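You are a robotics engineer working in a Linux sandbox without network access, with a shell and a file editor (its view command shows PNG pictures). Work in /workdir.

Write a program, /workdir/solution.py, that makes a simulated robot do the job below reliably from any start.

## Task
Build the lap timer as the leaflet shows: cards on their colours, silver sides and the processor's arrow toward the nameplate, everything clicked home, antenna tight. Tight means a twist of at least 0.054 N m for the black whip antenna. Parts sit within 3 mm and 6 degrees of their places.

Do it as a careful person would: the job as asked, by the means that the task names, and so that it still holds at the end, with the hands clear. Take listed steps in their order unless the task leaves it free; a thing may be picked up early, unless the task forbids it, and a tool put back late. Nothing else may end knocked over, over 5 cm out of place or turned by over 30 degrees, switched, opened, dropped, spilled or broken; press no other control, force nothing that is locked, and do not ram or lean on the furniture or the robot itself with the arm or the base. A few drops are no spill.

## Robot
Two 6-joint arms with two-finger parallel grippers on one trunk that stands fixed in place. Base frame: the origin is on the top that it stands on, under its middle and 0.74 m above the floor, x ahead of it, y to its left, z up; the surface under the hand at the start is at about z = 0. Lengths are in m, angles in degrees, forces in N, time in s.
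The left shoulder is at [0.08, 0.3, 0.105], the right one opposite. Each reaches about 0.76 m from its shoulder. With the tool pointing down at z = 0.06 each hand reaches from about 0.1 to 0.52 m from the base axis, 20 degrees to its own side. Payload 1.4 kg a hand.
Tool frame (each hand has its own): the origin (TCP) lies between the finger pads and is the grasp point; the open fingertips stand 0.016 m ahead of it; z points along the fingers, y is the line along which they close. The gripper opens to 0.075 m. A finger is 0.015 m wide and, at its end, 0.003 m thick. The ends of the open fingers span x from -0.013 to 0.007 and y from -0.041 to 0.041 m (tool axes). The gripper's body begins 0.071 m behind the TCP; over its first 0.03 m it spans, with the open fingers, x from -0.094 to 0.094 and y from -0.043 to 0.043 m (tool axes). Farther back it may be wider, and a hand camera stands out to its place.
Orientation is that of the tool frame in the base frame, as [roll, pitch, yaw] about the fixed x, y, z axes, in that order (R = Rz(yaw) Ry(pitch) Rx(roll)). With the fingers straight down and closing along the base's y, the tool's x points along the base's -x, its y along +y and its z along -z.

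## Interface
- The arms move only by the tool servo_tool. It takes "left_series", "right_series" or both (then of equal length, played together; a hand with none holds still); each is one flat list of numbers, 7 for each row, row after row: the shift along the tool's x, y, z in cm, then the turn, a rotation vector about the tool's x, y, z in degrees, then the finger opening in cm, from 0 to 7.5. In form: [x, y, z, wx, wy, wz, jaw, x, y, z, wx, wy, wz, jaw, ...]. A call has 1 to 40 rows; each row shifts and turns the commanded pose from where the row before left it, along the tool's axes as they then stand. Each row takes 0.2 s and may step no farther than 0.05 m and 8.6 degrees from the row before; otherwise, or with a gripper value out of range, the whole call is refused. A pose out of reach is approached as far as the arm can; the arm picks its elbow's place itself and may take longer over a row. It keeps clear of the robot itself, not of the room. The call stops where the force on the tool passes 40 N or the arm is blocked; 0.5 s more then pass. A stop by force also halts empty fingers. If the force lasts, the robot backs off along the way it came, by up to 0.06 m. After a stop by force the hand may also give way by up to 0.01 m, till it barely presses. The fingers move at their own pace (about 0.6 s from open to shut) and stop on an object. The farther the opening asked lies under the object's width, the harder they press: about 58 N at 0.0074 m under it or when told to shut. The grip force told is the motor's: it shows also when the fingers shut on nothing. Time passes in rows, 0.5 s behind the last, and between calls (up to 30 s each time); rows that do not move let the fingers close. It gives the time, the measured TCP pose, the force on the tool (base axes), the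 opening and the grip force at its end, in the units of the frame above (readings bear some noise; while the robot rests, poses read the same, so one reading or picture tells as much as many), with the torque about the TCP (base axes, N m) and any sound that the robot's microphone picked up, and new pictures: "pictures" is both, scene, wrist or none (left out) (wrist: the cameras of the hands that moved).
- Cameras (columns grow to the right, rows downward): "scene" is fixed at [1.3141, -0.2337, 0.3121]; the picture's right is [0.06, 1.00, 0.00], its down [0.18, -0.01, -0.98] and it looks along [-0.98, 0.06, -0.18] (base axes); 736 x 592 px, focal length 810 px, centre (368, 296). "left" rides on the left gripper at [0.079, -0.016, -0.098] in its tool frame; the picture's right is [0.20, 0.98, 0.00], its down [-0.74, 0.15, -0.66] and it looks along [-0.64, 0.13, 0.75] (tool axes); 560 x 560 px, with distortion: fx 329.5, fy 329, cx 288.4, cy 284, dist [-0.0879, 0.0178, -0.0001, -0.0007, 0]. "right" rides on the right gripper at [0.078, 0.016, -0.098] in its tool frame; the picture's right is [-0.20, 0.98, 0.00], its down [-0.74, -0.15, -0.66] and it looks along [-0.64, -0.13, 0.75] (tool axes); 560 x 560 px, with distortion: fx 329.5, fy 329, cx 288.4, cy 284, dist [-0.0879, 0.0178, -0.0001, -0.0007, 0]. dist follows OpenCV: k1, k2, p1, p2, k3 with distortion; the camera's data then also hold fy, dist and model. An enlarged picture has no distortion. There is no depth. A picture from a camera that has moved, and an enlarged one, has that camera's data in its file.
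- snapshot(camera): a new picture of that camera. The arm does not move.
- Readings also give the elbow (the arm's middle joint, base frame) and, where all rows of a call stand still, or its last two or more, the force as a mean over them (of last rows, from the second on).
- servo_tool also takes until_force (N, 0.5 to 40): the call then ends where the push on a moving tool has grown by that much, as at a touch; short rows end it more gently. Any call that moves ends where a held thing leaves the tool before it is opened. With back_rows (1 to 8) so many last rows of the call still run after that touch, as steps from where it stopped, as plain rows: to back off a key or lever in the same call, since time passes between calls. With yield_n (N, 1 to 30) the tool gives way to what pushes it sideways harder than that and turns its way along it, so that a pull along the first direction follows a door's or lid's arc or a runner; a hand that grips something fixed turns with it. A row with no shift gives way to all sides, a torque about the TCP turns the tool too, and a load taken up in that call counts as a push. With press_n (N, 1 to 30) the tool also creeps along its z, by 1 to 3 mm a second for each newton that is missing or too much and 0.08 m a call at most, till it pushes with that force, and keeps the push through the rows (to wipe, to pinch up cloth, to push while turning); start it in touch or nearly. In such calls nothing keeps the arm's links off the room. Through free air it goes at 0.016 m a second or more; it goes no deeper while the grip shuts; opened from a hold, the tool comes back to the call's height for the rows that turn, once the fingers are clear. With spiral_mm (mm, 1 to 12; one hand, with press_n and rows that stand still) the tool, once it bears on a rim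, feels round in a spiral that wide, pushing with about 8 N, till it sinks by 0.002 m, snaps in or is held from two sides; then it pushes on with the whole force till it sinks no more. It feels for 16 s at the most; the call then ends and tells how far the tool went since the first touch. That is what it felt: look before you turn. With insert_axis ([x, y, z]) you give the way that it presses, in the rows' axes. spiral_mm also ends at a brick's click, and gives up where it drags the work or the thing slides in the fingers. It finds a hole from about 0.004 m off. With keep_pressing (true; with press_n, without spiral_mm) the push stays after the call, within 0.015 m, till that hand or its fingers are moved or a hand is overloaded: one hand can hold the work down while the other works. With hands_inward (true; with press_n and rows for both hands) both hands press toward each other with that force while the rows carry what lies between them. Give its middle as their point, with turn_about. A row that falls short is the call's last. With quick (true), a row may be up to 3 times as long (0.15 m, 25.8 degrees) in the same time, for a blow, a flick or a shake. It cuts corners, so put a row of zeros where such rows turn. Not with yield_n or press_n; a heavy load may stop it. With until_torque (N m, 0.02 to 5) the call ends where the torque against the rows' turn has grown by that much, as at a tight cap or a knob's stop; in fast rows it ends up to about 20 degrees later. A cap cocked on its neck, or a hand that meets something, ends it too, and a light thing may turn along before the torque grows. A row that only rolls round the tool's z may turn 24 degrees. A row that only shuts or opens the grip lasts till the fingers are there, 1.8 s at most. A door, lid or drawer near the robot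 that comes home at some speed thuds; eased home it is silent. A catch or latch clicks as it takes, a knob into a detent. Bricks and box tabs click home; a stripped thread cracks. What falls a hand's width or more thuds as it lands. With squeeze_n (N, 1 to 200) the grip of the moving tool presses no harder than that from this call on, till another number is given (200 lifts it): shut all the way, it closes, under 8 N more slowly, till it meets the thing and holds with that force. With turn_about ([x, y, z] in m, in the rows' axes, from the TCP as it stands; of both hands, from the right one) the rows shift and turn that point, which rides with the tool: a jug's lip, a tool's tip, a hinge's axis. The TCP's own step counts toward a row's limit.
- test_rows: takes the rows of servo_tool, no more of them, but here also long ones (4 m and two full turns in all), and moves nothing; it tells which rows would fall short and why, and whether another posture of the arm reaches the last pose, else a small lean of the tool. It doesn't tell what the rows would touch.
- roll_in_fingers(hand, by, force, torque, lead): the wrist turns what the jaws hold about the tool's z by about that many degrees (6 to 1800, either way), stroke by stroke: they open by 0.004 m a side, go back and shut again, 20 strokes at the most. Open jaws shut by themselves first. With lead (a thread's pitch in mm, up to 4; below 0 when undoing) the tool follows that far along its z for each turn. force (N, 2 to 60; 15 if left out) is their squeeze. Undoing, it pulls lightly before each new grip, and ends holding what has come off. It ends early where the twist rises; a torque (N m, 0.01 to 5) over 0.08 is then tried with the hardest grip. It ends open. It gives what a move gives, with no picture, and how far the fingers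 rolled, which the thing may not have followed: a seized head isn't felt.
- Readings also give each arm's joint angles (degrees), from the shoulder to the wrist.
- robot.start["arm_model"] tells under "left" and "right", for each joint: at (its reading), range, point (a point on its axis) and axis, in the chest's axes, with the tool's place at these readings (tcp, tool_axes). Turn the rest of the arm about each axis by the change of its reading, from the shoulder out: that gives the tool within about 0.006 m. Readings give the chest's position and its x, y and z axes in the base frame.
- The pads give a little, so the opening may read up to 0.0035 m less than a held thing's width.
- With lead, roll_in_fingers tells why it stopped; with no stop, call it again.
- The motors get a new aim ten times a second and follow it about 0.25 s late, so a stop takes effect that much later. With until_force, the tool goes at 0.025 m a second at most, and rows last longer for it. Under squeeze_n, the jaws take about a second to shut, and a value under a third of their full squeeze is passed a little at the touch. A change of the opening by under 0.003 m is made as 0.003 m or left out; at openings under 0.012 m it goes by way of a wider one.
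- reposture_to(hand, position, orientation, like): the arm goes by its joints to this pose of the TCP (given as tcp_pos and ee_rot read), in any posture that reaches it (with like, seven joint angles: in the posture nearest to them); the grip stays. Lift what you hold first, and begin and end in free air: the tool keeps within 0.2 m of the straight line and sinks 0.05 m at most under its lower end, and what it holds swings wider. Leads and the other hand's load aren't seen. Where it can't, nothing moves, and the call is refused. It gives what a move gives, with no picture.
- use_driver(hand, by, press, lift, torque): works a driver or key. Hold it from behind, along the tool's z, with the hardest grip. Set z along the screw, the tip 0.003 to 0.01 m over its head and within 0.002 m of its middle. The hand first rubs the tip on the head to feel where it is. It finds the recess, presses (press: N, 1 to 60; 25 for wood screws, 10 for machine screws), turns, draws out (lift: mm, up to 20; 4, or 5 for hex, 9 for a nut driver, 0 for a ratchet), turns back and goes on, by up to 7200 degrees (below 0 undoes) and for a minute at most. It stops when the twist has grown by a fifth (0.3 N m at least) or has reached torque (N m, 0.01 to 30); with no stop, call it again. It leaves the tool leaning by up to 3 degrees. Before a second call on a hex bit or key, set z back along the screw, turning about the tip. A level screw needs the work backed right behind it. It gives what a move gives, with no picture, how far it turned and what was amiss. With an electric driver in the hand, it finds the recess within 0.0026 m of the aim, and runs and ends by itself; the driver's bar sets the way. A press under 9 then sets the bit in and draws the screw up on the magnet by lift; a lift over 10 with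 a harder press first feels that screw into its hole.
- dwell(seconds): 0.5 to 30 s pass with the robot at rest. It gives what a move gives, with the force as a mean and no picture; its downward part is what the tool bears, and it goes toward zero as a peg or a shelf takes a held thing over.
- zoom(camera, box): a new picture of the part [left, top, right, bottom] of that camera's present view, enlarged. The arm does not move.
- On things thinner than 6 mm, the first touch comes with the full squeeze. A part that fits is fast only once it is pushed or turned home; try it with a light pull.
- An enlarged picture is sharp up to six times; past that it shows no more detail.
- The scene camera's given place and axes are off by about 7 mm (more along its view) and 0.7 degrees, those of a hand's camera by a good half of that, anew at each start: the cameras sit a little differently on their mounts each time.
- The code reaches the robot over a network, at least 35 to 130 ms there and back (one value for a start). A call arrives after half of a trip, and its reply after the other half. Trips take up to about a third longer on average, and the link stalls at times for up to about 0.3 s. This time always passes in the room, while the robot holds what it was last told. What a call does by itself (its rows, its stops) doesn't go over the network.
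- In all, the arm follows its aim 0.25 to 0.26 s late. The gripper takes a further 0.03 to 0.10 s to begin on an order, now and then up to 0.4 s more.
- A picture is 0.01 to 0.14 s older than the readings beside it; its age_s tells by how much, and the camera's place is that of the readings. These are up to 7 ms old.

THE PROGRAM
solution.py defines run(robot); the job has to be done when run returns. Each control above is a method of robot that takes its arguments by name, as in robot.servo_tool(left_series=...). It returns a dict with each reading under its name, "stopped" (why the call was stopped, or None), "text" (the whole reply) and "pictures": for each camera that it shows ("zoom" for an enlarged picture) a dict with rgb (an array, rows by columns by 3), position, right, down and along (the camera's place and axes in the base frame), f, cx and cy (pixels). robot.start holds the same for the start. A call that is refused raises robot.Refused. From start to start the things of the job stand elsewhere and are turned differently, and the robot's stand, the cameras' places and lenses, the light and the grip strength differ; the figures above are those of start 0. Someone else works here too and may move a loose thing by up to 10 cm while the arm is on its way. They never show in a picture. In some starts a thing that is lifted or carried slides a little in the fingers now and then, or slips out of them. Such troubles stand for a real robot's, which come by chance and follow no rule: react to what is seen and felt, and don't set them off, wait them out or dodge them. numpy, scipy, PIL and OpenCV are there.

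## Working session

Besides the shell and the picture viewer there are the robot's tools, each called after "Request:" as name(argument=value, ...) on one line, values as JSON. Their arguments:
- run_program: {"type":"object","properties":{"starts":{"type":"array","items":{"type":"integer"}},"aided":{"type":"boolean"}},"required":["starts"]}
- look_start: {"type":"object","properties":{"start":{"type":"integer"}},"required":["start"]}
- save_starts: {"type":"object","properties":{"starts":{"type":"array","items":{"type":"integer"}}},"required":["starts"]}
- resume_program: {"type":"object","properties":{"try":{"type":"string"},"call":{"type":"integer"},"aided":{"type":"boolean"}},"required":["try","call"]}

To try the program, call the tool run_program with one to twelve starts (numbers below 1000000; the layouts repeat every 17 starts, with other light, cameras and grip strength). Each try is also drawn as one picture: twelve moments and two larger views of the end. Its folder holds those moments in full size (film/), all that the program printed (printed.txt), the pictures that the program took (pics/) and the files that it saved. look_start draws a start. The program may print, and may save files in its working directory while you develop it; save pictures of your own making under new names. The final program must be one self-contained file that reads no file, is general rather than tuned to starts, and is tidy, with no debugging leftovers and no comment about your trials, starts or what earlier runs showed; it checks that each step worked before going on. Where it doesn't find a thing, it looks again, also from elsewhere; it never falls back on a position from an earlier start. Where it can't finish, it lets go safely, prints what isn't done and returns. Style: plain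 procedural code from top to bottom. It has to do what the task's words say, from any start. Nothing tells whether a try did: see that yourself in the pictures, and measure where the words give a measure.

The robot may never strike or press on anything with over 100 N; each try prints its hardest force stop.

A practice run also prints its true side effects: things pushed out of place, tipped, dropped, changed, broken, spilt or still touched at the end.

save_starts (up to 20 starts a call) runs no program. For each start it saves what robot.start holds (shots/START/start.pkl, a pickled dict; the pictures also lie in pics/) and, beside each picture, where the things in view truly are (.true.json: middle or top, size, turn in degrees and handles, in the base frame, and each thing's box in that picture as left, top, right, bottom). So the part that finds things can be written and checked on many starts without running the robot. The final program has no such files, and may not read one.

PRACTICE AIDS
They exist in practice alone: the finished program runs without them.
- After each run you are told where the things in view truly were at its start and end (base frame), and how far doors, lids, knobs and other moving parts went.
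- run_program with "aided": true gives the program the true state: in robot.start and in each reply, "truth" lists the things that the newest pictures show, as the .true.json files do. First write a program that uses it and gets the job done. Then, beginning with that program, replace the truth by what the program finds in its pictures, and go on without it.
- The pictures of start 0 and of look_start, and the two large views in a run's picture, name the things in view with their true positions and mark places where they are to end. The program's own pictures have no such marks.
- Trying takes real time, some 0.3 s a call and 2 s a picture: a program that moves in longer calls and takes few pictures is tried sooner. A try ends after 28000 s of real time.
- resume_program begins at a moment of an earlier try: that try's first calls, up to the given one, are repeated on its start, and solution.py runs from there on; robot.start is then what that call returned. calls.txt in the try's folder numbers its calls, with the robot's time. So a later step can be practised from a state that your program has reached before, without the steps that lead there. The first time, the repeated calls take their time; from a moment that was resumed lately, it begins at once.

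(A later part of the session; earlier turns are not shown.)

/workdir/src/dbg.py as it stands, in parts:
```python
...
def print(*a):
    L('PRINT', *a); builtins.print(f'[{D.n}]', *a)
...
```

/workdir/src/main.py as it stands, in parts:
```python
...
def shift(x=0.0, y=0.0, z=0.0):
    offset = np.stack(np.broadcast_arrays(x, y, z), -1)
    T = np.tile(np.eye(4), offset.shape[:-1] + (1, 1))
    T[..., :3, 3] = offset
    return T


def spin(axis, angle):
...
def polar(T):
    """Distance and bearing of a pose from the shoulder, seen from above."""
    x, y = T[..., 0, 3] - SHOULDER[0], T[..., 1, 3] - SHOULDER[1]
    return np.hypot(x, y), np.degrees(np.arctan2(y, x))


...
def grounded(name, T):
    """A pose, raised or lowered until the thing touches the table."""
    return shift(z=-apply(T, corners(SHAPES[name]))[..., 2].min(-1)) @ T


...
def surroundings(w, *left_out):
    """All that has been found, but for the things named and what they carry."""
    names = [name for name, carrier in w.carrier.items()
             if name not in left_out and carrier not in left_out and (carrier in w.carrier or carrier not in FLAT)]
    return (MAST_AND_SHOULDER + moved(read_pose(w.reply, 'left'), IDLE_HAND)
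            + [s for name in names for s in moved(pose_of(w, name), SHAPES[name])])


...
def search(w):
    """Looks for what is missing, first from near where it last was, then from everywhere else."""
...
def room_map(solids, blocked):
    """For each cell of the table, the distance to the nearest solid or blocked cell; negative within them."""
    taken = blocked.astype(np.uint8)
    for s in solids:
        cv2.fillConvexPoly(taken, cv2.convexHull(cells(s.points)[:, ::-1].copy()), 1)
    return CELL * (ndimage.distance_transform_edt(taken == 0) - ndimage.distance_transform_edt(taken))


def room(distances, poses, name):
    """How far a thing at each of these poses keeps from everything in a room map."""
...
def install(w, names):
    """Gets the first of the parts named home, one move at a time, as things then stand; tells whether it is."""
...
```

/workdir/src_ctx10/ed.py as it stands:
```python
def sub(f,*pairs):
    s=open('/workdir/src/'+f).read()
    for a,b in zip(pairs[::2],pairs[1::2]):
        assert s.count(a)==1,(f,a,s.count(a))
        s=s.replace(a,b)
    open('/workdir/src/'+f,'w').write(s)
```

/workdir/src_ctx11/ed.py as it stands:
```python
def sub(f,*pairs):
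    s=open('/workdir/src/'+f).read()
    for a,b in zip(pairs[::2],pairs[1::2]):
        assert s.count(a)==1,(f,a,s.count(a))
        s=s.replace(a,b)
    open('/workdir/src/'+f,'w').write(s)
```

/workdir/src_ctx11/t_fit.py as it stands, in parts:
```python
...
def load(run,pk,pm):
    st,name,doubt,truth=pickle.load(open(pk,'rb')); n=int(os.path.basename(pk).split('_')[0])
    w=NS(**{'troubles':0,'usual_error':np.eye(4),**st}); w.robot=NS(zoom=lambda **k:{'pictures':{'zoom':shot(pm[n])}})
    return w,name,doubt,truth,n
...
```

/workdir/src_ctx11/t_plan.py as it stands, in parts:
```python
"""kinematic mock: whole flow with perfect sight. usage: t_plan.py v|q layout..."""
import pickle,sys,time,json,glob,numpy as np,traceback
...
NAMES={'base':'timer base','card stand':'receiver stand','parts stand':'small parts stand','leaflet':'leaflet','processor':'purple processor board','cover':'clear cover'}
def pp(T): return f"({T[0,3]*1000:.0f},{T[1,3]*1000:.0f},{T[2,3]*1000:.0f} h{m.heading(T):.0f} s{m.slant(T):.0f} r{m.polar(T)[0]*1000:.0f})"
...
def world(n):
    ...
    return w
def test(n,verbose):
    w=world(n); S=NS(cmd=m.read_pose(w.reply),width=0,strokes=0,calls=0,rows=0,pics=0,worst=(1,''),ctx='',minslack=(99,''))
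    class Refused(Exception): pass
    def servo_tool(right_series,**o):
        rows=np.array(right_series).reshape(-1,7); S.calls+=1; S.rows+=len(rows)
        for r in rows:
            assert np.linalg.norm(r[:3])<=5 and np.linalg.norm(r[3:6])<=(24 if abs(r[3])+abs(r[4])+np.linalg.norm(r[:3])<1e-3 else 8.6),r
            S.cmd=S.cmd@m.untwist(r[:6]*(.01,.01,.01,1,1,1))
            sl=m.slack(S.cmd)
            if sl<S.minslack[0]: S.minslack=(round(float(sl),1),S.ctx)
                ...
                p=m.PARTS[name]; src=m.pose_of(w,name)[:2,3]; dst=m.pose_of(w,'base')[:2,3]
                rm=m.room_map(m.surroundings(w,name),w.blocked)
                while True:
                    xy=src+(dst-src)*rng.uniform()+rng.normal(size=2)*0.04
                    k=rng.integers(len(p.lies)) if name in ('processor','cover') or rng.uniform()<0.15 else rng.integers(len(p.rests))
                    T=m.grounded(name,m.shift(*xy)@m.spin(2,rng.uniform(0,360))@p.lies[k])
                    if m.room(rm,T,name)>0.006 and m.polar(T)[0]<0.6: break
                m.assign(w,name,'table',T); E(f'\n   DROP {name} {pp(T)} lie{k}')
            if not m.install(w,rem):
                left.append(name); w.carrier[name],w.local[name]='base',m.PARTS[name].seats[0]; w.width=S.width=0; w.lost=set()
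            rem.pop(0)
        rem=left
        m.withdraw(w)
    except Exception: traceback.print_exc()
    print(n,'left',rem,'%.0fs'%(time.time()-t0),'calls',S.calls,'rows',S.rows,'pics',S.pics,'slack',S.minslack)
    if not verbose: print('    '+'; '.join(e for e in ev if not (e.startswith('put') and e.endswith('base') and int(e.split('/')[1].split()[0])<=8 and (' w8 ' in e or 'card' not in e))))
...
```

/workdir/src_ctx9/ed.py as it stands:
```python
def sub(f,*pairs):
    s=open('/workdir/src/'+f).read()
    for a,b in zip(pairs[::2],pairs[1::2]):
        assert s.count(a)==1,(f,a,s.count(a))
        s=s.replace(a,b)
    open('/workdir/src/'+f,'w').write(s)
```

Request:
run_program(starts=[102,103,104,105,106,107,108,109,111,114,117,118], aided=false)

```text
start 102: the program ran to its end; ended at 702 s after 518 calls; force stops 0; side effects: none; picture: runs/041_start102/film.png
truly, at the start (base frame, m): timer base middle [0.485, -0.108, 0.015], turned 91.0 degrees; red receiver card middle [0.234, -0.11, 0.025], turned -2.0 degrees; blue receiver card middle [0.334, -0.113, 0.025], turned -2.0 degrees; green receiver card middle [0.284, -0.111, 0.025], turned -2.0 degrees; yellow receiver card middle [0.184, -0.108, 0.025], turned -2.0 degrees; purple processor board middle [0.33, -0.183, 0.01], turned -152.0 degrees; clear cover middle [0.678, -0.165, 0.035], turned 176.0 degrees; orange log stick middle [0.269, -0.028, 0.03], turned 6.0 degrees; black whip antenna middle [0.207, -0.035, 0.059], turned 96.0 degrees; leaflet middle [0.461, 0.162, 0.133], turned 6.0 degrees; receiver stand middle [0.259, -0.11, 0.007], turned -2.0 degrees; hex driver middle [0.126, 0.48, 0.009], turned -179.0 degrees; small parts stand middle [0.274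, -0.027, 0.009], turned 6.0 degrees; hex driver middle [0.126, 0.52, 0.009], turned 180.0 degrees; hex driver middle [0.126, 0.56, 0.009], turned 180.0 degrees
truly, at the end (base frame, m): timer base middle [0.35, -0.302, 0.015], turned 45.0 degrees; red receiver card middle [0.288, -0.339, 0.042], turned 45.0 degrees; blue receiver card middle [0.32, -0.306, 0.042], turned 45.0 degrees; green receiver card middle [0.315, -0.365, 0.042], turned 45.0 degrees; yellow receiver card middle [0.347, -0.332, 0.042], turned 45.0 degrees; purple processor board middle [0.369, -0.284, 0.034], turned 46.0 degrees; clear cover middle [0.334, -0.318, 0.051], turned -135.0 degrees; orange log stick middle [0.426, -0.262, 0.04], turned 45.0 degrees; black whip antenna middle [0.39, -0.228, 0.072], turned 134.0 degrees; leaflet middle [0.461, 0.162, 0.133], turned 6.0 degrees; hex driver middle [0.126, 0.48, 0.009], turned -179.0 degrees; receiver stand middle [0.259, -0.112, 0.007], turned -2.0 degrees; hex driver middle [0.126, 0.52, 0.009], turned 180.0 degrees; small parts stand middle [0.274, -0.028, 0.009], turned 6.0 degrees; hex driver middle [0.126, 0.56, 0.009], turned 180.0 degrees
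[111] The red card is home.
[149] The blue card is home.
[192] The yellow card is home.
[232] The green card is home.
[272] The processor is home.
[351] The cover is home.
[394] The log stick is home.
[515] The antenna is home.
[518] The lap timer is built.
calls 518 cpu 129

start 103: the program ran to its end; ended at 736 s after 557 calls; force stops 0; side effects: none; picture: runs/041_start103/film.png
truly, at the start (base frame, m): timer base middle [0.567, -0.139, 0.015], turned 69.0 degrees; red receiver card middle [0.216, -0.172, 0.025], turned 11.0 degrees; blue receiver card middle [0.314, -0.154, 0.025], turned 11.0 degrees; green receiver card middle [0.265, -0.163, 0.025], turned 11.0 degrees; yellow receiver card middle [0.167, -0.181, 0.025], turned 11.0 degrees; purple processor board middle [0.355, -0.043, 0.014], turned -40.0 degrees; clear cover middle [0.808, -0.15, 0.035], turned -23.0 degrees; orange log stick middle [0.26, 0.0, 0.03], turned -1.0 degrees; black whip antenna middle [0.197, 0.001, 0.059], turned 89.0 degrees; leaflet middle [0.51, 0.166, 0.133], turned 1.0 degrees; receiver stand middle [0.24, -0.167, 0.007], turned 11.0 degrees; small parts stand middle [0.265, 0.0, 0.009], turned -1.0 degrees
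truly, at the end (base frame, m): timer base middle [0.385, -0.297, 0.015], turned 69.0 degrees; red receiver card middle [0.342, -0.356, 0.042], turned 68.0 degrees; blue receiver card middle [0.359, -0.313, 0.042], turned 68.0 degrees; green receiver card middle [0.377, -0.37, 0.042], turned 68.0 degrees; yellow receiver card middle [0.394, -0.327, 0.042], turned 68.0 degrees; purple processor board middle [0.395, -0.273, 0.034], turned 68.0 degrees; clear cover middle [0.377, -0.319, 0.051], turned 69.0 degrees; orange log stick middle [0.439, -0.231, 0.04], turned 68.0 degrees; black whip antenna middle [0.392, -0.213, 0.072], turned 33.0 degrees; leaflet middle [0.51, 0.166, 0.133], turned 1.0 degrees; receiver stand middle [0.24, -0.167, 0.007], turned 11.0 degrees; small parts stand middle [0.265, 0.0, 0.009], turned -1.0 degrees
[114] The red card is home.
[159] The blue card is home.
[202] The yellow card is home.
[240] The green card is home.
[287] The processor is home.
[385] The cover is home.
[424] The log stick is home.
[554] The antenna is home.
[557] The lap timer is built.
calls 557 cpu 123

start 104: the program ran to its end; ended at 798 s after 576 calls; force stops 0; side effects: none; picture: runs/041_start104/film.png
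truly, at the start (base frame, m): timer base middle [0.556, -0.188, 0.015], turned -95.0 degrees; red receiver card middle [0.22, -0.141, 0.025], turned -38.0 degrees; blue receiver card middle [0.298, -0.203, 0.025], turned -38.0 degrees; green receiver card middle [0.259, -0.172, 0.025], turned -38.0 degrees; yellow receiver card middle [0.18, -0.11, 0.025], turned -38.0 degrees; purple processor board middle [0.131, 0.009, 0.01], turned -78.0 degrees; clear cover middle [0.771, 0.002, 0.035], turned -179.0 degrees; orange log stick middle [0.309, 0.014, 0.03], turned -4.0 degrees; black whip antenna middle [0.246, 0.019, 0.059], turned 87.0 degrees; leaflet middle [0.407, 0.19, 0.133], turned 12.0 degrees; receiver stand middle [0.239, -0.156, 0.007], turned -38.0 degrees; small parts stand middle [0.314, 0.014, 0.009], turned -4.0 degrees
truly, at the end (base frame, m): timer base middle [0.402, -0.243, 0.015], turned 96.0 degrees; red receiver card middle [0.39, -0.314, 0.042], turned 95.0 degrees; blue receiver card middle [0.385, -0.268, 0.042], turned 95.0 degrees; green receiver card middle [0.428, -0.31, 0.042], turned 95.0 degrees; yellow receiver card middle [0.423, -0.265, 0.043], turned 95.0 degrees; purple processor board middle [0.399, -0.217, 0.034], turned 96.0 degrees; clear cover middle [0.404, -0.265, 0.051], turned -84.0 degrees; orange log stick middle [0.42, -0.159, 0.04], turned 96.0 degrees; black whip antenna middle [0.37, -0.164, 0.072], turned -174.0 degrees; leaflet middle [0.407, 0.19, 0.133], turned 12.0 degrees; receiver stand middle [0.239, -0.157, 0.007], turned -38.0 degrees; small parts stand middle [0.314, 0.014, 0.009], turned -4.0 degrees
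[57] red card: the base is not where it was
[139] The red card is home.
[180] The blue card is home.
[227] The yellow card is home.
[267] The green card is home.
[315] The processor is home.
[422] The cover is home.
[460] The log stick is home.
[573] The antenna is home.
[576] The lap timer is built.
calls 576 cpu 109

start 105: the program ran to its end; ended at 709 s after 496 calls; force stops 0; side effects: none; picture: runs/041_start105/film.png
truly, at the start (base frame, m): timer base middle [0.277, -0.2, 0.015], turned -179.0 degrees; red receiver card middle [0.149, 0.066, 0.025], turned -65.0 degrees; blue receiver card middle [0.192, -0.025, 0.025], turned -65.0 degrees; green receiver card middle [0.17, 0.02, 0.025], turned -65.0 degrees; yellow receiver card middle [0.128, 0.111, 0.025], turned -65.0 degrees; purple processor board middle [0.396, -0.082, 0.01], turned -161.0 degrees; clear cover middle [0.196, -0.448, 0.035], turned -84.0 degrees; orange log stick middle [0.319, 0.134, 0.03], turned -86.0 degrees; black whip antenna middle [0.314, 0.197, 0.059], turned 4.0 degrees; small parts stand middle [0.319, 0.129, 0.009], turned -86.0 degrees; leaflet middle [0.552, -0.126, 0.133], turned -85.0 degrees; receiver stand middle [0.16, 0.043, 0.007], turned -65.0 degrees; wire reel middle [0.63, -0.62, 0.013], turned -10.0 degrees
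truly, at the end (base frame, m): timer base middle [0.297, -0.188, 0.015], turned 165.0 degrees; red receiver card middle [0.359, -0.225, 0.042], turned 165.0 degrees; blue receiver card middle [0.315, -0.213, 0.042], turned 165.0 degrees; green receiver card middle [0.37, -0.188, 0.042], turned 164.0 degrees; yellow receiver card middle [0.326, -0.176, 0.042], turned 164.0 degrees; purple processor board middle [0.272, -0.181, 0.034], turned 165.0 degrees; clear cover middle [0.319, -0.194, 0.051], turned -15.0 degrees; orange log stick middle [0.226, -0.141, 0.04], turned 165.0 degrees; black whip antenna middle [0.213, -0.19, 0.072], turned -104.0 degrees; small parts stand middle [0.319, 0.129, 0.009], turned -86.0 degrees; receiver stand middle [0.159, 0.042, 0.007], turned -65.0 degrees; leaflet middle [0.552, -0.126, 0.133], turned -85.0 degrees
[109] The red card is home.
[156] The blue card is home.
[201] The yellow card is home.
[245] The green card is home.
[286] The processor is home.
[335] The cover is home.
[377] The log stick is home.
[493] The antenna is home.
[496] The lap timer is built.
calls 496 cpu 138

start 106: the program ran to its end; ended at 703 s after 549 calls; force stops 0; side effects: none; picture: runs/041_start106/film.png
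truly, at the start (base frame, m): timer base middle [0.552, -0.232, 0.015], turned -110.0 degrees; red receiver card middle [0.275, -0.204, 0.025], turned 2.0 degrees; blue receiver card middle [0.375, -0.201, 0.025], turned 2.0 degrees; green receiver card middle [0.325, -0.202, 0.025], turned 2.0 degrees; yellow receiver card middle [0.225, -0.205, 0.025], turned 2.0 degrees; purple processor board middle [0.506, -0.057, 0.01], turned 84.0 degrees; clear cover middle [0.774, -0.128, 0.035], turned -49.0 degrees; orange log stick middle [0.33, -0.011, 0.03], turned -12.0 degrees; black whip antenna middle [0.268, 0.003, 0.059], turned 78.0 degrees; receiver stand middle [0.3, -0.203, 0.007], turned 2.0 degrees; hex driver middle [0.126, 0.48, 0.009], turned -179.0 degrees; hex driver middle [0.126, 0.52, 0.009], turned 180.0 degrees; leaflet middle [0.53, 0.229, 0.133], turned -2.0 degrees; small parts stand middle [0.334, -0.012, 0.009], turned -12.0 degrees
truly, at the end (base frame, m): timer base middle [0.336, -0.323, 0.015], turned 10.0 degrees; red receiver card middle [0.263, -0.317, 0.042], turned 10.0 degrees; blue receiver card middle [0.309, -0.309, 0.042], turned 10.0 degrees; green receiver card middle [0.27, -0.354, 0.042], turned 10.0 degrees; yellow receiver card middle [0.316, -0.346, 0.042], turned 10.0 degrees; purple processor board middle [0.361, -0.318, 0.034], turned 10.0 degrees; clear cover middle [0.313, -0.327, 0.051], turned -170.0 degrees; orange log stick middle [0.42, -0.334, 0.04], turned 11.0 degrees; black whip antenna middle [0.411, -0.285, 0.072], turned 107.0 degrees; hex driver middle [0.126, 0.48, 0.009], turned -179.0 degrees; hex driver middle [0.126, 0.52, 0.009], turned 180.0 degrees; receiver stand middle [0.298, -0.203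, 0.007], turned 2.0 degrees; leaflet middle [0.53, 0.229, 0.133], turned -2.0 degrees; small parts stand middle [0.334, -0.012, 0.009], turned -12.0 degrees
truly, parts that move: electric screwdriver chuck turns from 0 (shut) to 360 (open) degrees: -0 at the start, -0 to -0 on the way, -0 at the end
[55] red card: the base is not where it was
[156] The red card is home.
[191] The blue card is home.
[229] The yellow card is home.
[267] The green card is home.
[308] The processor is home.
[396] The cover is home.
[436] The log stick is home.
[546] The antenna is home.
[549] The lap timer is built.
calls 549 cpu 110

start 107: the program ran to its end; ended at 701 s after 537 calls; force stops 0; side effects: none; picture: runs/041_start107/film.png
truly, at the start (base frame, m): timer base middle [0.475, -0.076, 0.015], turned 76.0 degrees; red receiver card middle [0.221, -0.184, 0.025], turned 13.0 degrees; blue receiver card middle [0.319, -0.161, 0.025], turned 13.0 degrees; green receiver card middle [0.27, -0.172, 0.025], turned 13.0 degrees; yellow receiver card middle [0.173, -0.196, 0.025], turned 13.0 degrees; purple processor board middle [0.292, 0.028, 0.013], turned 138.0 degrees; clear cover middle [0.74, -0.047, 0.035], turned -135.0 degrees; orange log stick middle [0.21, 0.002, 0.03], turned -19.0 degrees; black whip antenna middle [0.151, 0.022, 0.059], turned 71.0 degrees; receiver stand middle [0.246, -0.178, 0.007], turned 13.0 degrees; leaflet middle [0.618, 0.217, 0.133], turned -12.0 degrees; small parts stand middle [0.215, 0.001, 0.009], turned -19.0 degrees
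truly, at the end (base frame, m): timer base middle [0.348, -0.273, 0.015], turned 44.0 degrees; red receiver card middle [0.284, -0.308, 0.042], turned 44.0 degrees; blue receiver card middle [0.317, -0.276, 0.042], turned 43.0 degrees; green receiver card middle [0.311, -0.335, 0.042], turned 44.0 degrees; yellow receiver card middle [0.343, -0.304, 0.042], turned 44.0 degrees; purple processor board middle [0.366, -0.255, 0.034], turned 44.0 degrees; clear cover middle [0.331, -0.289, 0.051], turned -136.0 degrees; orange log stick middle [0.424, -0.236, 0.04], turned 44.0 degrees; black whip antenna middle [0.389, -0.2, 0.072], turned 138.0 degrees; receiver stand middle [0.243, -0.179, 0.007], turned 13.0 degrees; leaflet middle [0.618, 0.217, 0.133], turned -12.0 degrees; small parts stand middle [0.215, 0.0, 0.009], turned -19.0 degrees
truly, parts that move: electric screwdriver chuck turns from 0 (shut) to 360 (open) degrees: -0 at the start, -0 to -0 on the way, -0 at the end
[115] The red card is home.
[156] The blue card is home.
[191] The yellow card is home.
[227] The green card is home.
[273] The processor is home.
[361] The cover is home.
[404] The log stick is home.
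[534] The antenna is home.
[537] The lap timer is built.
calls 537 cpu 124

start 108: the program ran to its end; ended at 749 s after 541 calls; force stops 0; side effects: none; picture: runs/041_start108/film.png
truly, at the start (base frame, m): timer base middle [0.451, -0.111, 0.015], turned -47.0 degrees; red receiver card middle [0.183, -0.078, 0.025], turned -18.0 degrees; blue receiver card middle [0.278, -0.109, 0.025], turned -18.0 degrees; green receiver card middle [0.23, -0.093, 0.025], turned -18.0 degrees; yellow receiver card middle [0.135, -0.062, 0.025], turned -18.0 degrees; purple processor board middle [0.218, 0.195, 0.01], turned 99.0 degrees; clear cover middle [0.759, 0.055, 0.035], turned 175.0 degrees; orange log stick middle [0.188, 0.028, 0.03], turned -6.0 degrees; black whip antenna middle [0.126, 0.035, 0.059], turned 84.0 degrees; leaflet middle [0.545, 0.274, 0.133], turned 10.0 degrees; receiver stand middle [0.206, -0.086, 0.007], turned -18.0 degrees; small parts stand middle [0.193, 0.028, 0.009], turned -6.0 degrees
truly, at the end (base frame, m): timer base middle [0.354, -0.227, 0.015], turned 59.0 degrees; red receiver card middle [0.302, -0.277, 0.042], turned 59.0 degrees; blue receiver card middle [0.326, -0.237, 0.042], turned 59.0 degrees; green receiver card middle [0.334, -0.297, 0.042], turned 59.0 degrees; yellow receiver card middle [0.358, -0.258, 0.042], turned 60.0 degrees; purple processor board middle [0.367, -0.205, 0.034], turned 60.0 degrees; clear cover middle [0.342, -0.247, 0.051], turned -121.0 degrees; orange log stick middle [0.418, -0.171, 0.04], turned 59.0 degrees; black whip antenna middle [0.375, -0.145, 0.072], turned 151.0 degrees; leaflet middle [0.545, 0.274, 0.133], turned 10.0 degrees;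 receiver stand middle [0.205, -0.089, 0.007], turned -19.0 degrees; small parts stand middle [0.193, 0.027, 0.009], turned -6.0 degrees
truly, parts that move: electric screwdriver chuck turns from 0 (shut) to 360 (open) degrees: -0 at the start, -0 to -0 on the way, -0 at the end
[58] red card: the base is not where it was
[129] The red card is home.
[167] The blue card is home.
[211] The yellow card is home.
[249] The green card is home.
[293] The processor is home.
[383] The cover is home.
[424] The log stick is home.
[538] The antenna is home.
[541] The lap timer is built.
calls 541 cpu 108

start 109: the program ran to its end; ended at 758 s after 538 calls; force stops 0; side effects: none; picture: runs/041_start109/film.png
truly, at the start (base frame, m): timer base middle [0.745, -0.085, 0.015], turned 45.0 degrees; red receiver card middle [0.271, -0.148, 0.025], turned -14.0 degrees; blue receiver card middle [0.368, -0.172, 0.025], turned -14.0 degrees; green receiver card middle [0.319, -0.16, 0.025], turned -14.0 degrees; yellow receiver card middle [0.222, -0.136, 0.025], turned -14.0 degrees; purple processor board middle [0.114, 0.076, 0.01], turned 76.0 degrees; clear cover middle [0.496, -0.211, 0.035], turned -129.0 degrees; orange log stick middle [0.295, -0.025, 0.03], turned 12.0 degrees; black whip antenna middle [0.233, -0.039, 0.059], turned 102.0 degrees; leaflet middle [0.507, 0.192, 0.133], turned 9.0 degrees; receiver stand middle [0.295, -0.154, 0.007], turned -14.0 degrees; small parts stand middle [0.3, -0.024, 0.009], turned 12.0 degrees
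truly, at the end (base frame, m): timer base middle [0.399, -0.306, 0.015], turned 85.0 degrees; red receiver card middle [0.374, -0.374, 0.042], turned 84.0 degrees; blue receiver card middle [0.378, -0.328, 0.042], turned 85.0 degrees; green receiver card middle [0.412, -0.378, 0.042], turned 85.0 degrees; yellow receiver card middle [0.416, -0.332, 0.042], turned 84.0 degrees; purple processor board middle [0.402, -0.28, 0.034], turned 85.0 degrees; clear cover middle [0.397, -0.329, 0.051], turned -95.0 degrees; orange log stick middle [0.433, -0.227, 0.04], turned 85.0 degrees; black whip antenna middle [0.383, -0.223, 0.072], turned 176.0 degrees; leaflet middle [0.507, 0.192, 0.133], turned 9.0 degrees; receiver stand middle [0.295, -0.153, 0.007], turned -14.0 degrees; small parts stand middle [0.3, -0.024, 0.009], turned 12.0 degrees
[177] The red card is home.
[218] The blue card is home.
[259] The yellow card is home.
[297] The green card is home.
[342] The processor is home.
[381] The cover is home.
[420] The log stick is home.
[535] The antenna is home.
[538] The lap timer is built.
calls 538 cpu 110

start 111: the program ran to its end; ended at 810 s after 552 calls; force stops 0; side effects: none; picture: runs/041_start111/film.png
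truly, at the start (base frame, m): timer base middle [0.506, -0.045, 0.015], turned 180.0 degrees; red receiver card middle [0.211, -0.153, 0.025], turned 18.0 degrees; blue receiver card middle [0.306, -0.122, 0.025], turned 18.0 degrees; green receiver card middle [0.258, -0.137, 0.025], turned 18.0 degrees; yellow receiver card middle [0.163, -0.169, 0.025], turned 18.0 degrees; purple processor board middle [0.365, 0.079, 0.01], turned 0.0 degrees; clear cover middle [0.768, 0.018, 0.035], turned -99.0 degrees; orange log stick middle [0.181, 0.017, 0.03], turned -6.0 degrees; black whip antenna middle [0.118, 0.023, 0.059], turned 84.0 degrees; receiver stand middle [0.235, -0.145, 0.007], turned 18.0 degrees; leaflet middle [0.549, 0.289, 0.133], turned 6.0 degrees; small parts stand middle [0.186, 0.016, 0.009], turned -6.0 degrees
truly, at the end (base frame, m): timer base middle [0.412, -0.27, 0.015], turned 90.0 degrees; red receiver card middle [0.392, -0.34, 0.042], turned 89.0 degrees; blue receiver card middle [0.393, -0.294, 0.042], turned 89.0 degrees; green receiver card middle [0.43, -0.34, 0.042], turned 89.0 degrees; yellow receiver card middle [0.431, -0.294, 0.042], turned 90.0 degrees; purple processor board middle [0.412, -0.244, 0.034], turned 89.0 degrees; clear cover middle [0.412, -0.293, 0.051], turned -91.0 degrees; orange log stick middle [0.438, -0.189, 0.04], turned 89.0 degrees; black whip antenna middle [0.388, -0.189, 0.072], turned -90.0 degrees; leaflet middle [0.549, 0.289, 0.133], turned 6.0 degrees; receiver stand middle [0.234, -0.146, 0.007], turned 18.0 degrees; small parts stand middle [0.186, 0.016, 0.009], turned -6.0 degrees
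truly, parts that move: electric screwdriver chuck turns from 0 (shut) to 360 (open) degrees: -0 at the start, -0 to -0 on the way, -0 at the end
[120] The red card is home.
[160] The blue card is home.
[204] The yellow card is home.
[241] The green card is home.
[287] The processor is home.
[386] The cover is home.
[426] The log stick is home.
[549] The antenna is home.
[552] The lap timer is built.
calls 552 cpu 140

start 114: the program ran to its end; ended at 832 s after 550 calls; force stops 0; side effects: none; picture: runs/041_start114/film.png
truly, at the start (base frame, m): timer base middle [0.539, -0.025, 0.015], turned 88.0 degrees; blue receiver card middle [0.269, -0.117, 0.025], turned -9.0 degrees; green receiver card middle [0.22, -0.109, 0.025], turned -9.0 degrees; purple processor board middle [0.378, 0.079, 0.01], turned 75.0 degrees; clear cover middle [0.759, -0.098, 0.035], turned 63.0 degrees; orange log stick middle [0.195, 0.123, 0.03], turned 1.0 degrees; black whip antenna middle [0.132, 0.122, 0.059], turned 91.0 degrees; leaflet middle [0.558, 0.278, 0.133], turned 7.0 degrees; small parts stand middle [0.2, 0.123, 0.009], turned 1.0 degrees; receiver stand middle [0.195, -0.105, 0.007], turned -9.0 degrees
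truly, at the end (base frame, m): timer base middle [0.398, -0.244, 0.015], turned 89.0 degrees; red receiver card middle [0.378, -0.313, 0.043], turned 89.0 degrees; blue receiver card middle [0.379, -0.267, 0.042], turned 89.0 degrees; green receiver card middle [0.416, -0.313, 0.042], turned 89.0 degrees; yellow receiver card middle [0.417, -0.268, 0.042], turned 89.0 degrees; purple processor board middle [0.399, -0.218, 0.034], turned 89.0 degrees; clear cover middle [0.398, -0.267, 0.051], turned 89.0 degrees; orange log stick middle [0.425, -0.163, 0.04], turned 88.0 degrees; black whip antenna middle [0.375, -0.162, 0.072], turned -150.0 degrees; leaflet middle [0.558, 0.278, 0.133], turned 7.0 degrees; small parts stand middle [0.2, 0.126, 0.009], turned 1.0 degrees; receiver stand middle [0.196, -0.105, 0.007], turned -8.0 degrees
truly, parts that move: electric screwdriver chuck turns from 0 (shut) to 360 (open) degrees: -0 at the start, -0 to -0 on the way, -0 at the end
[113] The red card is home.
[154] The blue card is home.
[196] The yellow card is home.
[235] The green card is home.
[282] The processor is home.
[386] The cover is home.
[427] The log stick is home.
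[547] The antenna is home.
[550] The lap timer is built.
calls 550 cpu 131

start 117: the program ran to its end; ended at 775 s after 575 calls; force stops 0; side effects: none; picture: runs/041_start117/film.png
truly, at the start (base frame, m): timer base middle [0.499, -0.143, 0.015], turned 45.0 degrees; red receiver card middle [0.214, -0.163, 0.025], turned 8.0 degrees; blue receiver card middle [0.313, -0.149, 0.025], turned 8.0 degrees; green receiver card middle [0.264, -0.156, 0.025], turned 8.0 degrees; purple processor board middle [0.59, 0.015, 0.01], turned 3.0 degrees; clear cover middle [0.739, -0.052, 0.035], turned 164.0 degrees; orange log stick middle [0.266, -0.033, 0.03], turned -6.0 degrees; black whip antenna middle [0.203, -0.027, 0.059], turned 84.0 degrees; leaflet middle [0.554, 0.173, 0.133], turned 1.0 degrees; receiver stand middle [0.239, -0.16, 0.007], turned 8.0 degrees; small parts stand middle [0.271, -0.034, 0.009], turned -6.0 degrees
truly, at the end (base frame, m): timer base middle [0.339, -0.274, 0.015], turned 47.0 degrees; red receiver card middle [0.277, -0.312, 0.042], turned 46.0 degrees; blue receiver card middle [0.309, -0.278, 0.042], turned 46.0 degrees; green receiver card middle [0.305, -0.338, 0.042], turned 45.0 degrees; yellow receiver card middle [0.336, -0.305, 0.042], turned 46.0 degrees; purple processor board middle [0.356, -0.255, 0.034], turned 46.0 degrees; clear cover middle [0.323, -0.291, 0.051], turned -133.0 degrees; orange log stick middle [0.413, -0.233, 0.04], turned 46.0 degrees; black whip antenna middle [0.377, -0.199, 0.072], turned 137.0 degrees; leaflet middle [0.554, 0.173, 0.133], turned 1.0 degrees; receiver stand middle [0.238, -0.162, 0.007], turned 8.0 degrees; small parts stand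 middle [0.271, -0.034, 0.009], turned -6.0 degrees
[132] The red card is home.
[169] The blue card is home.
[206] The yellow card is home.
[246] The green card is home.
[319] The processor is home.
[403] The cover is home.
[447] The log stick is home.
[572] The antenna is home.
[575] The lap timer is built.
calls 575 cpu 112

start 118: the program ran to its end; ended at 701 s after 551 calls; force stops 0; side effects: none; picture: runs/041_start118/film.png
truly, at the start (base frame, m): timer base middle [0.518, -0.217, 0.015], turned 7.0 degrees; red receiver card middle [0.225, -0.151, 0.025], turned -2.0 degrees; blue receiver card middle [0.325, -0.155, 0.025], turned -2.0 degrees; green receiver card middle [0.275, -0.153, 0.025], turned -2.0 degrees; yellow receiver card middle [0.175, -0.149, 0.025], turned -2.0 degrees; purple processor board middle [0.346, -0.041, 0.016], turned -170.0 degrees; clear cover middle [0.763, -0.069, 0.035], turned -104.0 degrees; orange log stick middle [0.243, -0.006, 0.03], turned 0.0 degrees; black whip antenna middle [0.18, -0.006, 0.059], turned 90.0 degrees; leaflet middle [0.546, 0.201, 0.133], turned 17.0 degrees; receiver stand middle [0.25, -0.152, 0.007], turned -2.0 degrees; small parts stand middle [0.248, -0.006, 0.009], turned 0.0 degrees
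truly, at the end (base frame, m): timer base middle [0.344, -0.295, 0.015], turned 37.0 degrees; red receiver card middle [0.277, -0.323, 0.042], turned 37.0 degrees; blue receiver card middle [0.313, -0.295, 0.042], turned 37.0 degrees; green receiver card middle [0.299, -0.353, 0.042], turned 37.0 degrees; yellow receiver card middle [0.336, -0.325, 0.042], turned 37.0 degrees; purple processor board middle [0.365, -0.28, 0.034], turned 37.0 degrees; clear cover middle [0.326, -0.309, 0.051], turned 37.0 degrees; orange log stick middle [0.424, -0.267, 0.04], turned 37.0 degrees; black whip antenna middle [0.394, -0.227, 0.072], turned 128.0 degrees; leaflet middle [0.546, 0.201, 0.133], turned 17.0 degrees; receiver stand middle [0.25, -0.153, 0.007], turned -2.0 degrees; small parts stand middle [0.248, -0.007, 0.009], turned 0.0 degrees
[109] The red card is home.
[159] The blue card is home.
[198] The yellow card is home.
[244] The green card is home.
[282] The processor is home.
[378] The cover is home.
[425] The log stick is home.
[548] The antenna is home.
[551] The lap timer is built.
calls 551 cpu 98
```

```bash
cd /workdir; ls runs | tail -14; ls runs/041_start102 | grep -v -E '^(v[0-9]|s[0-9])'; tail -3 runs/041_start102/printed.txt; grep -h -E "stopped in row|REFUSED" runs/041_*/log.txt | sed -E 's/.*(stopped in row [0-9]+ \(right hand\): )//' | cut -c1-60 | sed -E 's/[0-9.]+/N/g' | sort | uniq -c; for r in runs/041_*; do echo -n "$r snaps $(grep -c snap $r/log.txt) "; grep until_torque $r/log.txt | tail -2 | grep -o -E "Mz[-0-9.]+" | tr '\n' ' '; echo "strokes $(grep -c until_torque $r/log.txt)"; done
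```

```text
039_start100
040_start100
041_start102
041_start103
041_start104
041_start105
041_start106
041_start107
041_start108
041_start109
041_start111
041_start114
041_start117
041_start118
calls.txt
film
film.png
log.txt
map.png
pics
printed.txt
solution.py
st
[515] The antenna is home.
[518] The lap timer is built.
calls 518 cpu 129
     24 the torque grew by the amount asked; the commanded pose is n
runs/041_start102 snaps 7 Mz-0.06 Mz-0.06 strokes 9
runs/041_start103 snaps 7 Mz-0.08 Mz-0.04 strokes 10
runs/041_start104 snaps 7 Mz-0.06 Mz-0.10 strokes 9
runs/041_start105 snaps 7 Mz0.03 Mz-0.02 strokes 9
runs/041_start106 snaps 7 Mz-0.11 Mz-0.08 strokes 9
runs/041_start107 snaps 7 Mz0.03 Mz-0.14 strokes 9
runs/041_start108 snaps 7 Mz-0.07 Mz-0.06 strokes 9
runs/041_start109 snaps 7 Mz-0.07 Mz-0.05 strokes 9
runs/041_start111 snaps 7 Mz-0.10 Mz-0.04 strokes 9
runs/041_start114 snaps 7 Mz-0.16 Mz-0.01 strokes 9
runs/041_start117 snaps 7 Mz-0.02 Mz-0.03 strokes 9
runs/041_start118 snaps 7 Mz-0.06 Mz0.07 strokes 9
```

View /workdir/runs/041_start108/film.png

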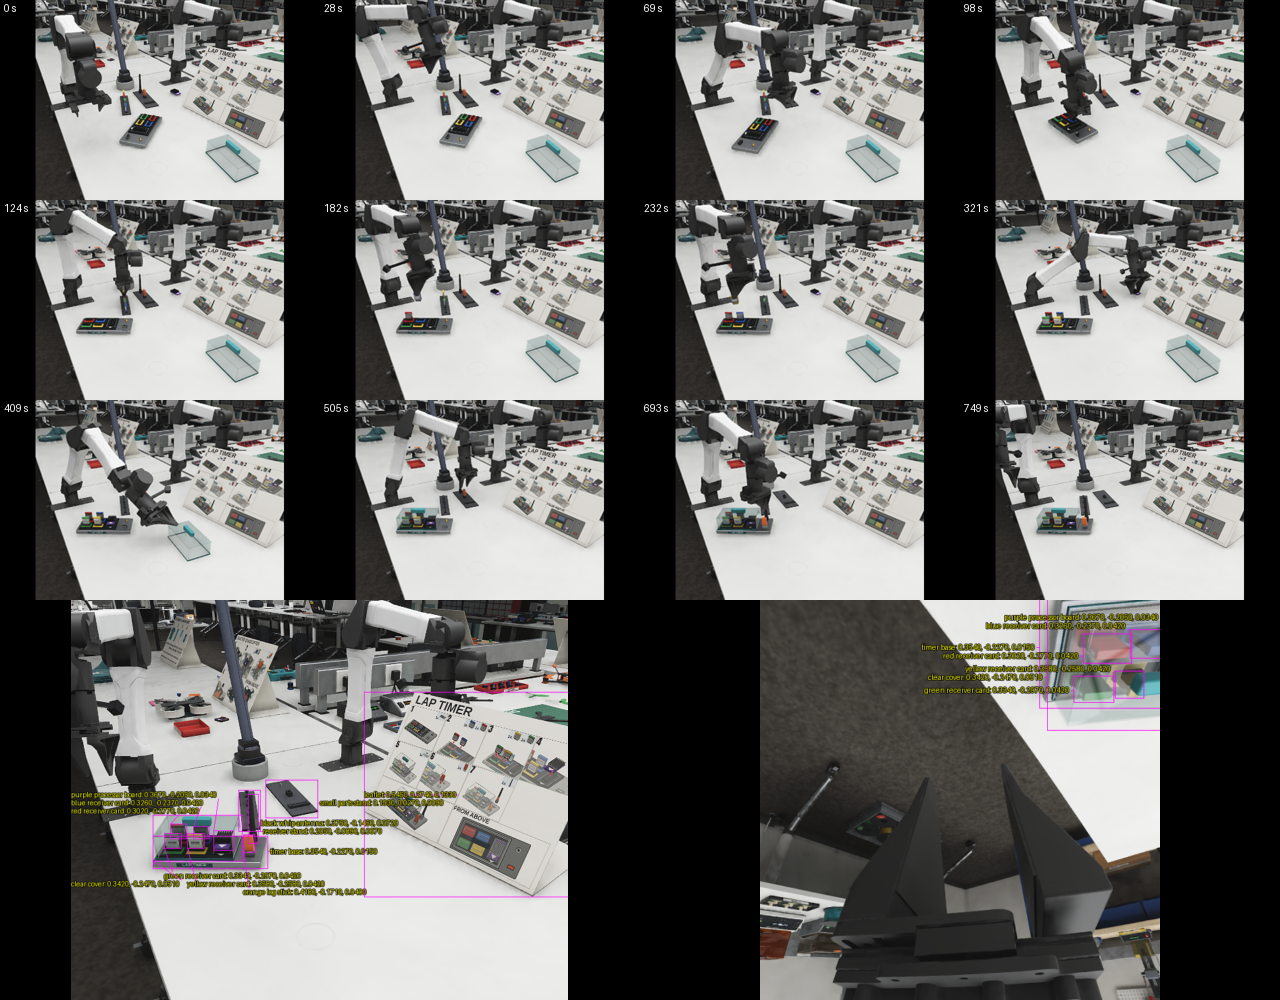

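```bash
cd /workdir; grep -l -i crack runs/04*/log.txt; for r in runs/041_*; do echo -n "${r#runs/041_} stood: "; grep -E "grasp .*w10 -> base" $r/log.txt | tail -1 | grep -o -E "h-?[0-9]+" | tr '\n' ' '; echo -n " turned per stroke: "; python3 - $r <<'EOF'
import re,sys
L=[l for l in open(sys.argv[1]+'/log.txt') if re.match(r'\s*#\d+ t',l)]
out=[]
for a,b in zip(L,L[1:]):
    if 'until_torque' in b:
        h=[int(re.search(r' h(-?\d+)',x.split('->')[1])[1]) for x in (a,b)]; out.append((h[0]-h[1]+20)%360-20)
print(out,sum(out))
EOF
done
```

```text
start102 stood: h0  turned per stroke: [191, 192, 192, 192, 192, 192, 192, 122, 15] 1480
start103 stood: h0  turned per stroke: [192, 192, 192, 191, 191, 191, 191, 192, 45, 10] 1587
start104 stood: h0  turned per stroke: [191, 191, 191, 191, 191, 192, 191, 116, 10] 1464
start105 stood: h0  turned per stroke: [192, 192, 192, 191, 192, 192, 191, 131, 21] 1494
start106 stood: h0  turned per stroke: [191, 191, 192, 190, 190, 191, 191, 106, 3] 1445
start107 stood: h0  turned per stroke: [191, 191, 191, 191, 191, 192, 191, 100, 2] 1440
start108 stood: h0  turned per stroke: [191, 191, 191, 191, 191, 191, 191, 119, 12] 1468
start109 stood: h0  turned per stroke: [193, 192, 191, 191, 192, 192, 192, 116, 11] 1470
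start111 stood: h90  turned per stroke: [191, 191, 191, 192, 192, 192, 191, 106, 28] 1474
start114 stood: h30  turned per stroke: [192, 191, 191, 191, 191, 192, 192, 130, 22] 1492
start117 stood: h0  turned per stroke: [192, 191, 191, 191, 191, 192, 192, 102, 16] 1458
start118 stood: h0  turned per stroke: [191, 191, 191, 191, 191, 190, 190, 126, 19] 1480
```

```bash
cd /workdir/src; PYTHONPATH=. python3 - <<'EOF'
from ed import sub
sub('t_plan.py', "def test(n,verbose):\n    w=world(n);", '''LAYOUTS=[*range(14),15,16]
def shuffled(n):
    """n >= 1000: stands of one layout, loose things from others, all jittered and turned"""
    rng=np.random.default_rng(n); i=LAYOUTS[n%16]; w=world(i); odd=i in (3,11)
    for k in ('base','cover','processor'): del w.carrier[k]
    for k in ('card stand','parts stand'):
        for _ in range(200):
            T=m.shift(*rng.uniform(-.015,.015,2))@w.local[k]@m.spin(2,rng.uniform(-10,10))
            if m.room(m.room_map(m.surroundings(w,k),np.zeros(m.MAP_SIZE)),T,k)>0.01: w.local[k]=T; break
    for k in ('base','cover','processor'):
        rm=m.room_map(m.surroundings(w),np.zeros(m.MAP_SIZE)); rb=m.room_map([],w.blocked)
        for _ in range(3000):
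            j=i if odd else rng.choice([l for l in LAYOUTS if l not in (3,11)])
            t=pickle.load(open(f'/workdir/pics/w{j}.pkl','rb'))[1][NAMES[k]] if (j,k) not in CACHE else CACHE[j,k]; CACHE[j,k]=t
            T=m.shift(*np.array(t['centre'][:2])+rng.uniform(-.04,.04,2))@m.spin(2,rng.uniform(0,360))
            if k=='processor': T=m.grounded(k,T@m.spin(1,rng.choice([0,25,-25,25,-25])))
            if m.room(rm,T,k)>0.015 and m.room(rb,T,k)>0 and m.polar(T)[0]<{'base':.72,'cover':.785,'processor':.62}[k]: break
        else: print('no room',k)
        w.carrier[k],w.local[k]='table',T
    print(n,'layout',i,*(k+pp(w.local[k]) for k in ('base','cover','processor')))
    return w
CACHE={}
def test(n,verbose):
    w=shuffled(n) if n>=1000 else world(n);''')
EOF
(seq 1000 1031 | xargs -n4) | OMP_NUM_THREADS=1 timeout 575 xargs -P2 -L1 sh -c 'python3 t_plan.py q "$@" > /tmp/sh_$1.txt 2>&1' _ ; cat /tmp/sh_10*.txt | grep -c left; cat /tmp/sh_10*.txt | sed -E 's/ goal \([^)]*\)//g; s/(!![^;]*; )\1+/\1xN /g' | grep -B2 '!!' | cut -c1-330
```

```text
32
1006 layout 15 base(734,-71,0 h176 s0 r711) cover(527,-207,0 h-10 s0 r476) processor(273,150,0 h179 s0 r498)
1006 left ['red card', 'blue card', 'yellow card', 'green card', 'processor'] 248s calls 159 rows 910 pics 53 slack (4.1, 'grip cover')
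    !!red card: no way to move the cover; xN !!blue card: no way to move the cover; xN !!yellow card: no way to move the cover; xN !!green card: no way to move the cover; xN !!processor: no way to move the cover; xN put cover lean-15/15 w13 table(235,96,0 h-17 s0 r433); slide 22 (734,-71,0 h176 s0 r711)->(614,-71,0 h176 s0 r599)
--
1009 layout 1 base(727,-74,0 h-86 s0 r704) cover(516,-139,0 h133 s0 r484) processor(121,65,1 h70 s25 r370)
1009 left ['red card', 'blue card', 'yellow card', 'green card', 'processor', 'cover', 'log stick', 'antenna'] 387s calls 26 rows 112 pics 6 slack (4.4, 'grip cover')
    !!red card: no way to move the cover; put cover lean-23/23 w13 table(253,-89,0 h-179 s0 r286); !!red card: no grip on the base lets it be slid; xN !!blue card: no grip on the base lets it be slid; xN !!yellow card: no grip on the base lets it be slid; xN !!green card: no grip on the base lets it be slid; xN !!processor: no g
```

```bash
cd /workdir/src; PYTHONPATH=. python3 - <<'EOF'
from ed import sub
sub('t_plan.py', "            if not m.install(w,rem):\n", "            if not m.install(w,rem):\n                if n>=1000: left=rem[:1]; break\n")
EOF
cat > shuf.sh <<'EOF'
#!/bin/bash
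# shuf.sh TAG numbers...
tag=$1; shift; mkdir -p /tmp/$tag; cp main.py t_plan.py /tmp/$tag/; cd /tmp/$tag
echo "$@" | xargs -n1 | OMP_NUM_THREADS=1 xargs -P2 -L1 sh -c 'timeout 400 python3 t_plan.py q $1 > r$1.txt 2>&1' _
EOF
cat > shres.sh <<'EOF'
#!/bin/bash
cd /tmp/$1; echo "ok $(cat r*.txt | grep -c 'left \[\]') of $(ls r*.txt | wc -l)"
for f in r*.txt; do if ! grep -q 'left \[\]' $f || grep -q '!!' $f; then sed -E 's/ goal \([^)]*\)//g; s/(!![^;]*; )\1+/\1xN /g; s/ calls.*//; s/,0 h/ h/g; s/ s0//g' $f | tr '\n' ' ' | cut -c1-${2:-420}; echo; fi; done
EOF
chmod +x shuf.sh shres.sh; ./shuf.sh A $(seq 1032 1191); ./shres.sh A
```

```text
Still running in the background as job /tmp/bash_jobs.1000/c2869185182a (pid 13700).
```

```bash
cat /tmp/bash_jobs.1000/c2869185182a/stdout /tmp/bash_jobs.1000/c2869185182a/stderr
```

```text
ok 157 of 160
1072 layout 0 base(575,-164 h-56 r532) cover(727,-60 h-160 r709) processor(192,216 h139 r533) 1072 left ['processor'] 4s     slide 13 (575,-164 h-56 r532)->(335,-284 h-56 r275); !!processor: no way to move the processor; xN !!processor: no way to move the processor 

1090 layout 2 base(728,-71 h-113 r706) cover(485,-202 h-49 r436) processor(564,4,1 h74 s25 r589) 1090 left ['red card'] 18s     !!red card: no way to move the cover; xN !!red card: no way to move the cover 

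1146 layout 10 base(744,-80 h146 r718) cover(497,-179 h-75 r453) processor(385,82 h92 r502) 1146 left ['red card'] 61s     put cover lean-7/7 w55 table(186,-59 h36 r272); !!red card: no grip on the base lets it be slid; xN !!red card: no grip on the base lets it be slid 

1154 layout 2 base(519,-215 h31 r467) cover(731,-11 h-101 r731) processor(493,-39,1 h6 s25 r505) 1154 left [] 9s     slide 11 (519,-215 h31 r467)->(399,-255 h91 r342); put processor lean-45/45 w36 table(272,-306 h55 r212); !!processor: there is no free way for the hand; put processor lean-15/15 w30 base; pull (693,-28 h-101 r689); pull (654,-44 h-101 r647); put cover lean-60/60 w55 table(546,-110 h-77 r521); put cove

1170 layout 2 base(534,-14 h151 r554) cover(463,-173 h-48 r422) processor(90,68,1 h-25 s25 r369) 1170 left [] 13s     !!red card: no way to move the cover; xN put cover lean-30/30 w13 table(625,-309 h-6 r565); slide 18 (534,-14 h151 r554)->(454,-174 h76 r414); slide 5 (454,-174 h76 r414)->(394,-234 h91 r341); put processor lean30/30 w36 table(520,-190 h109 r473); put cover lean-30/30 w13 base 
```

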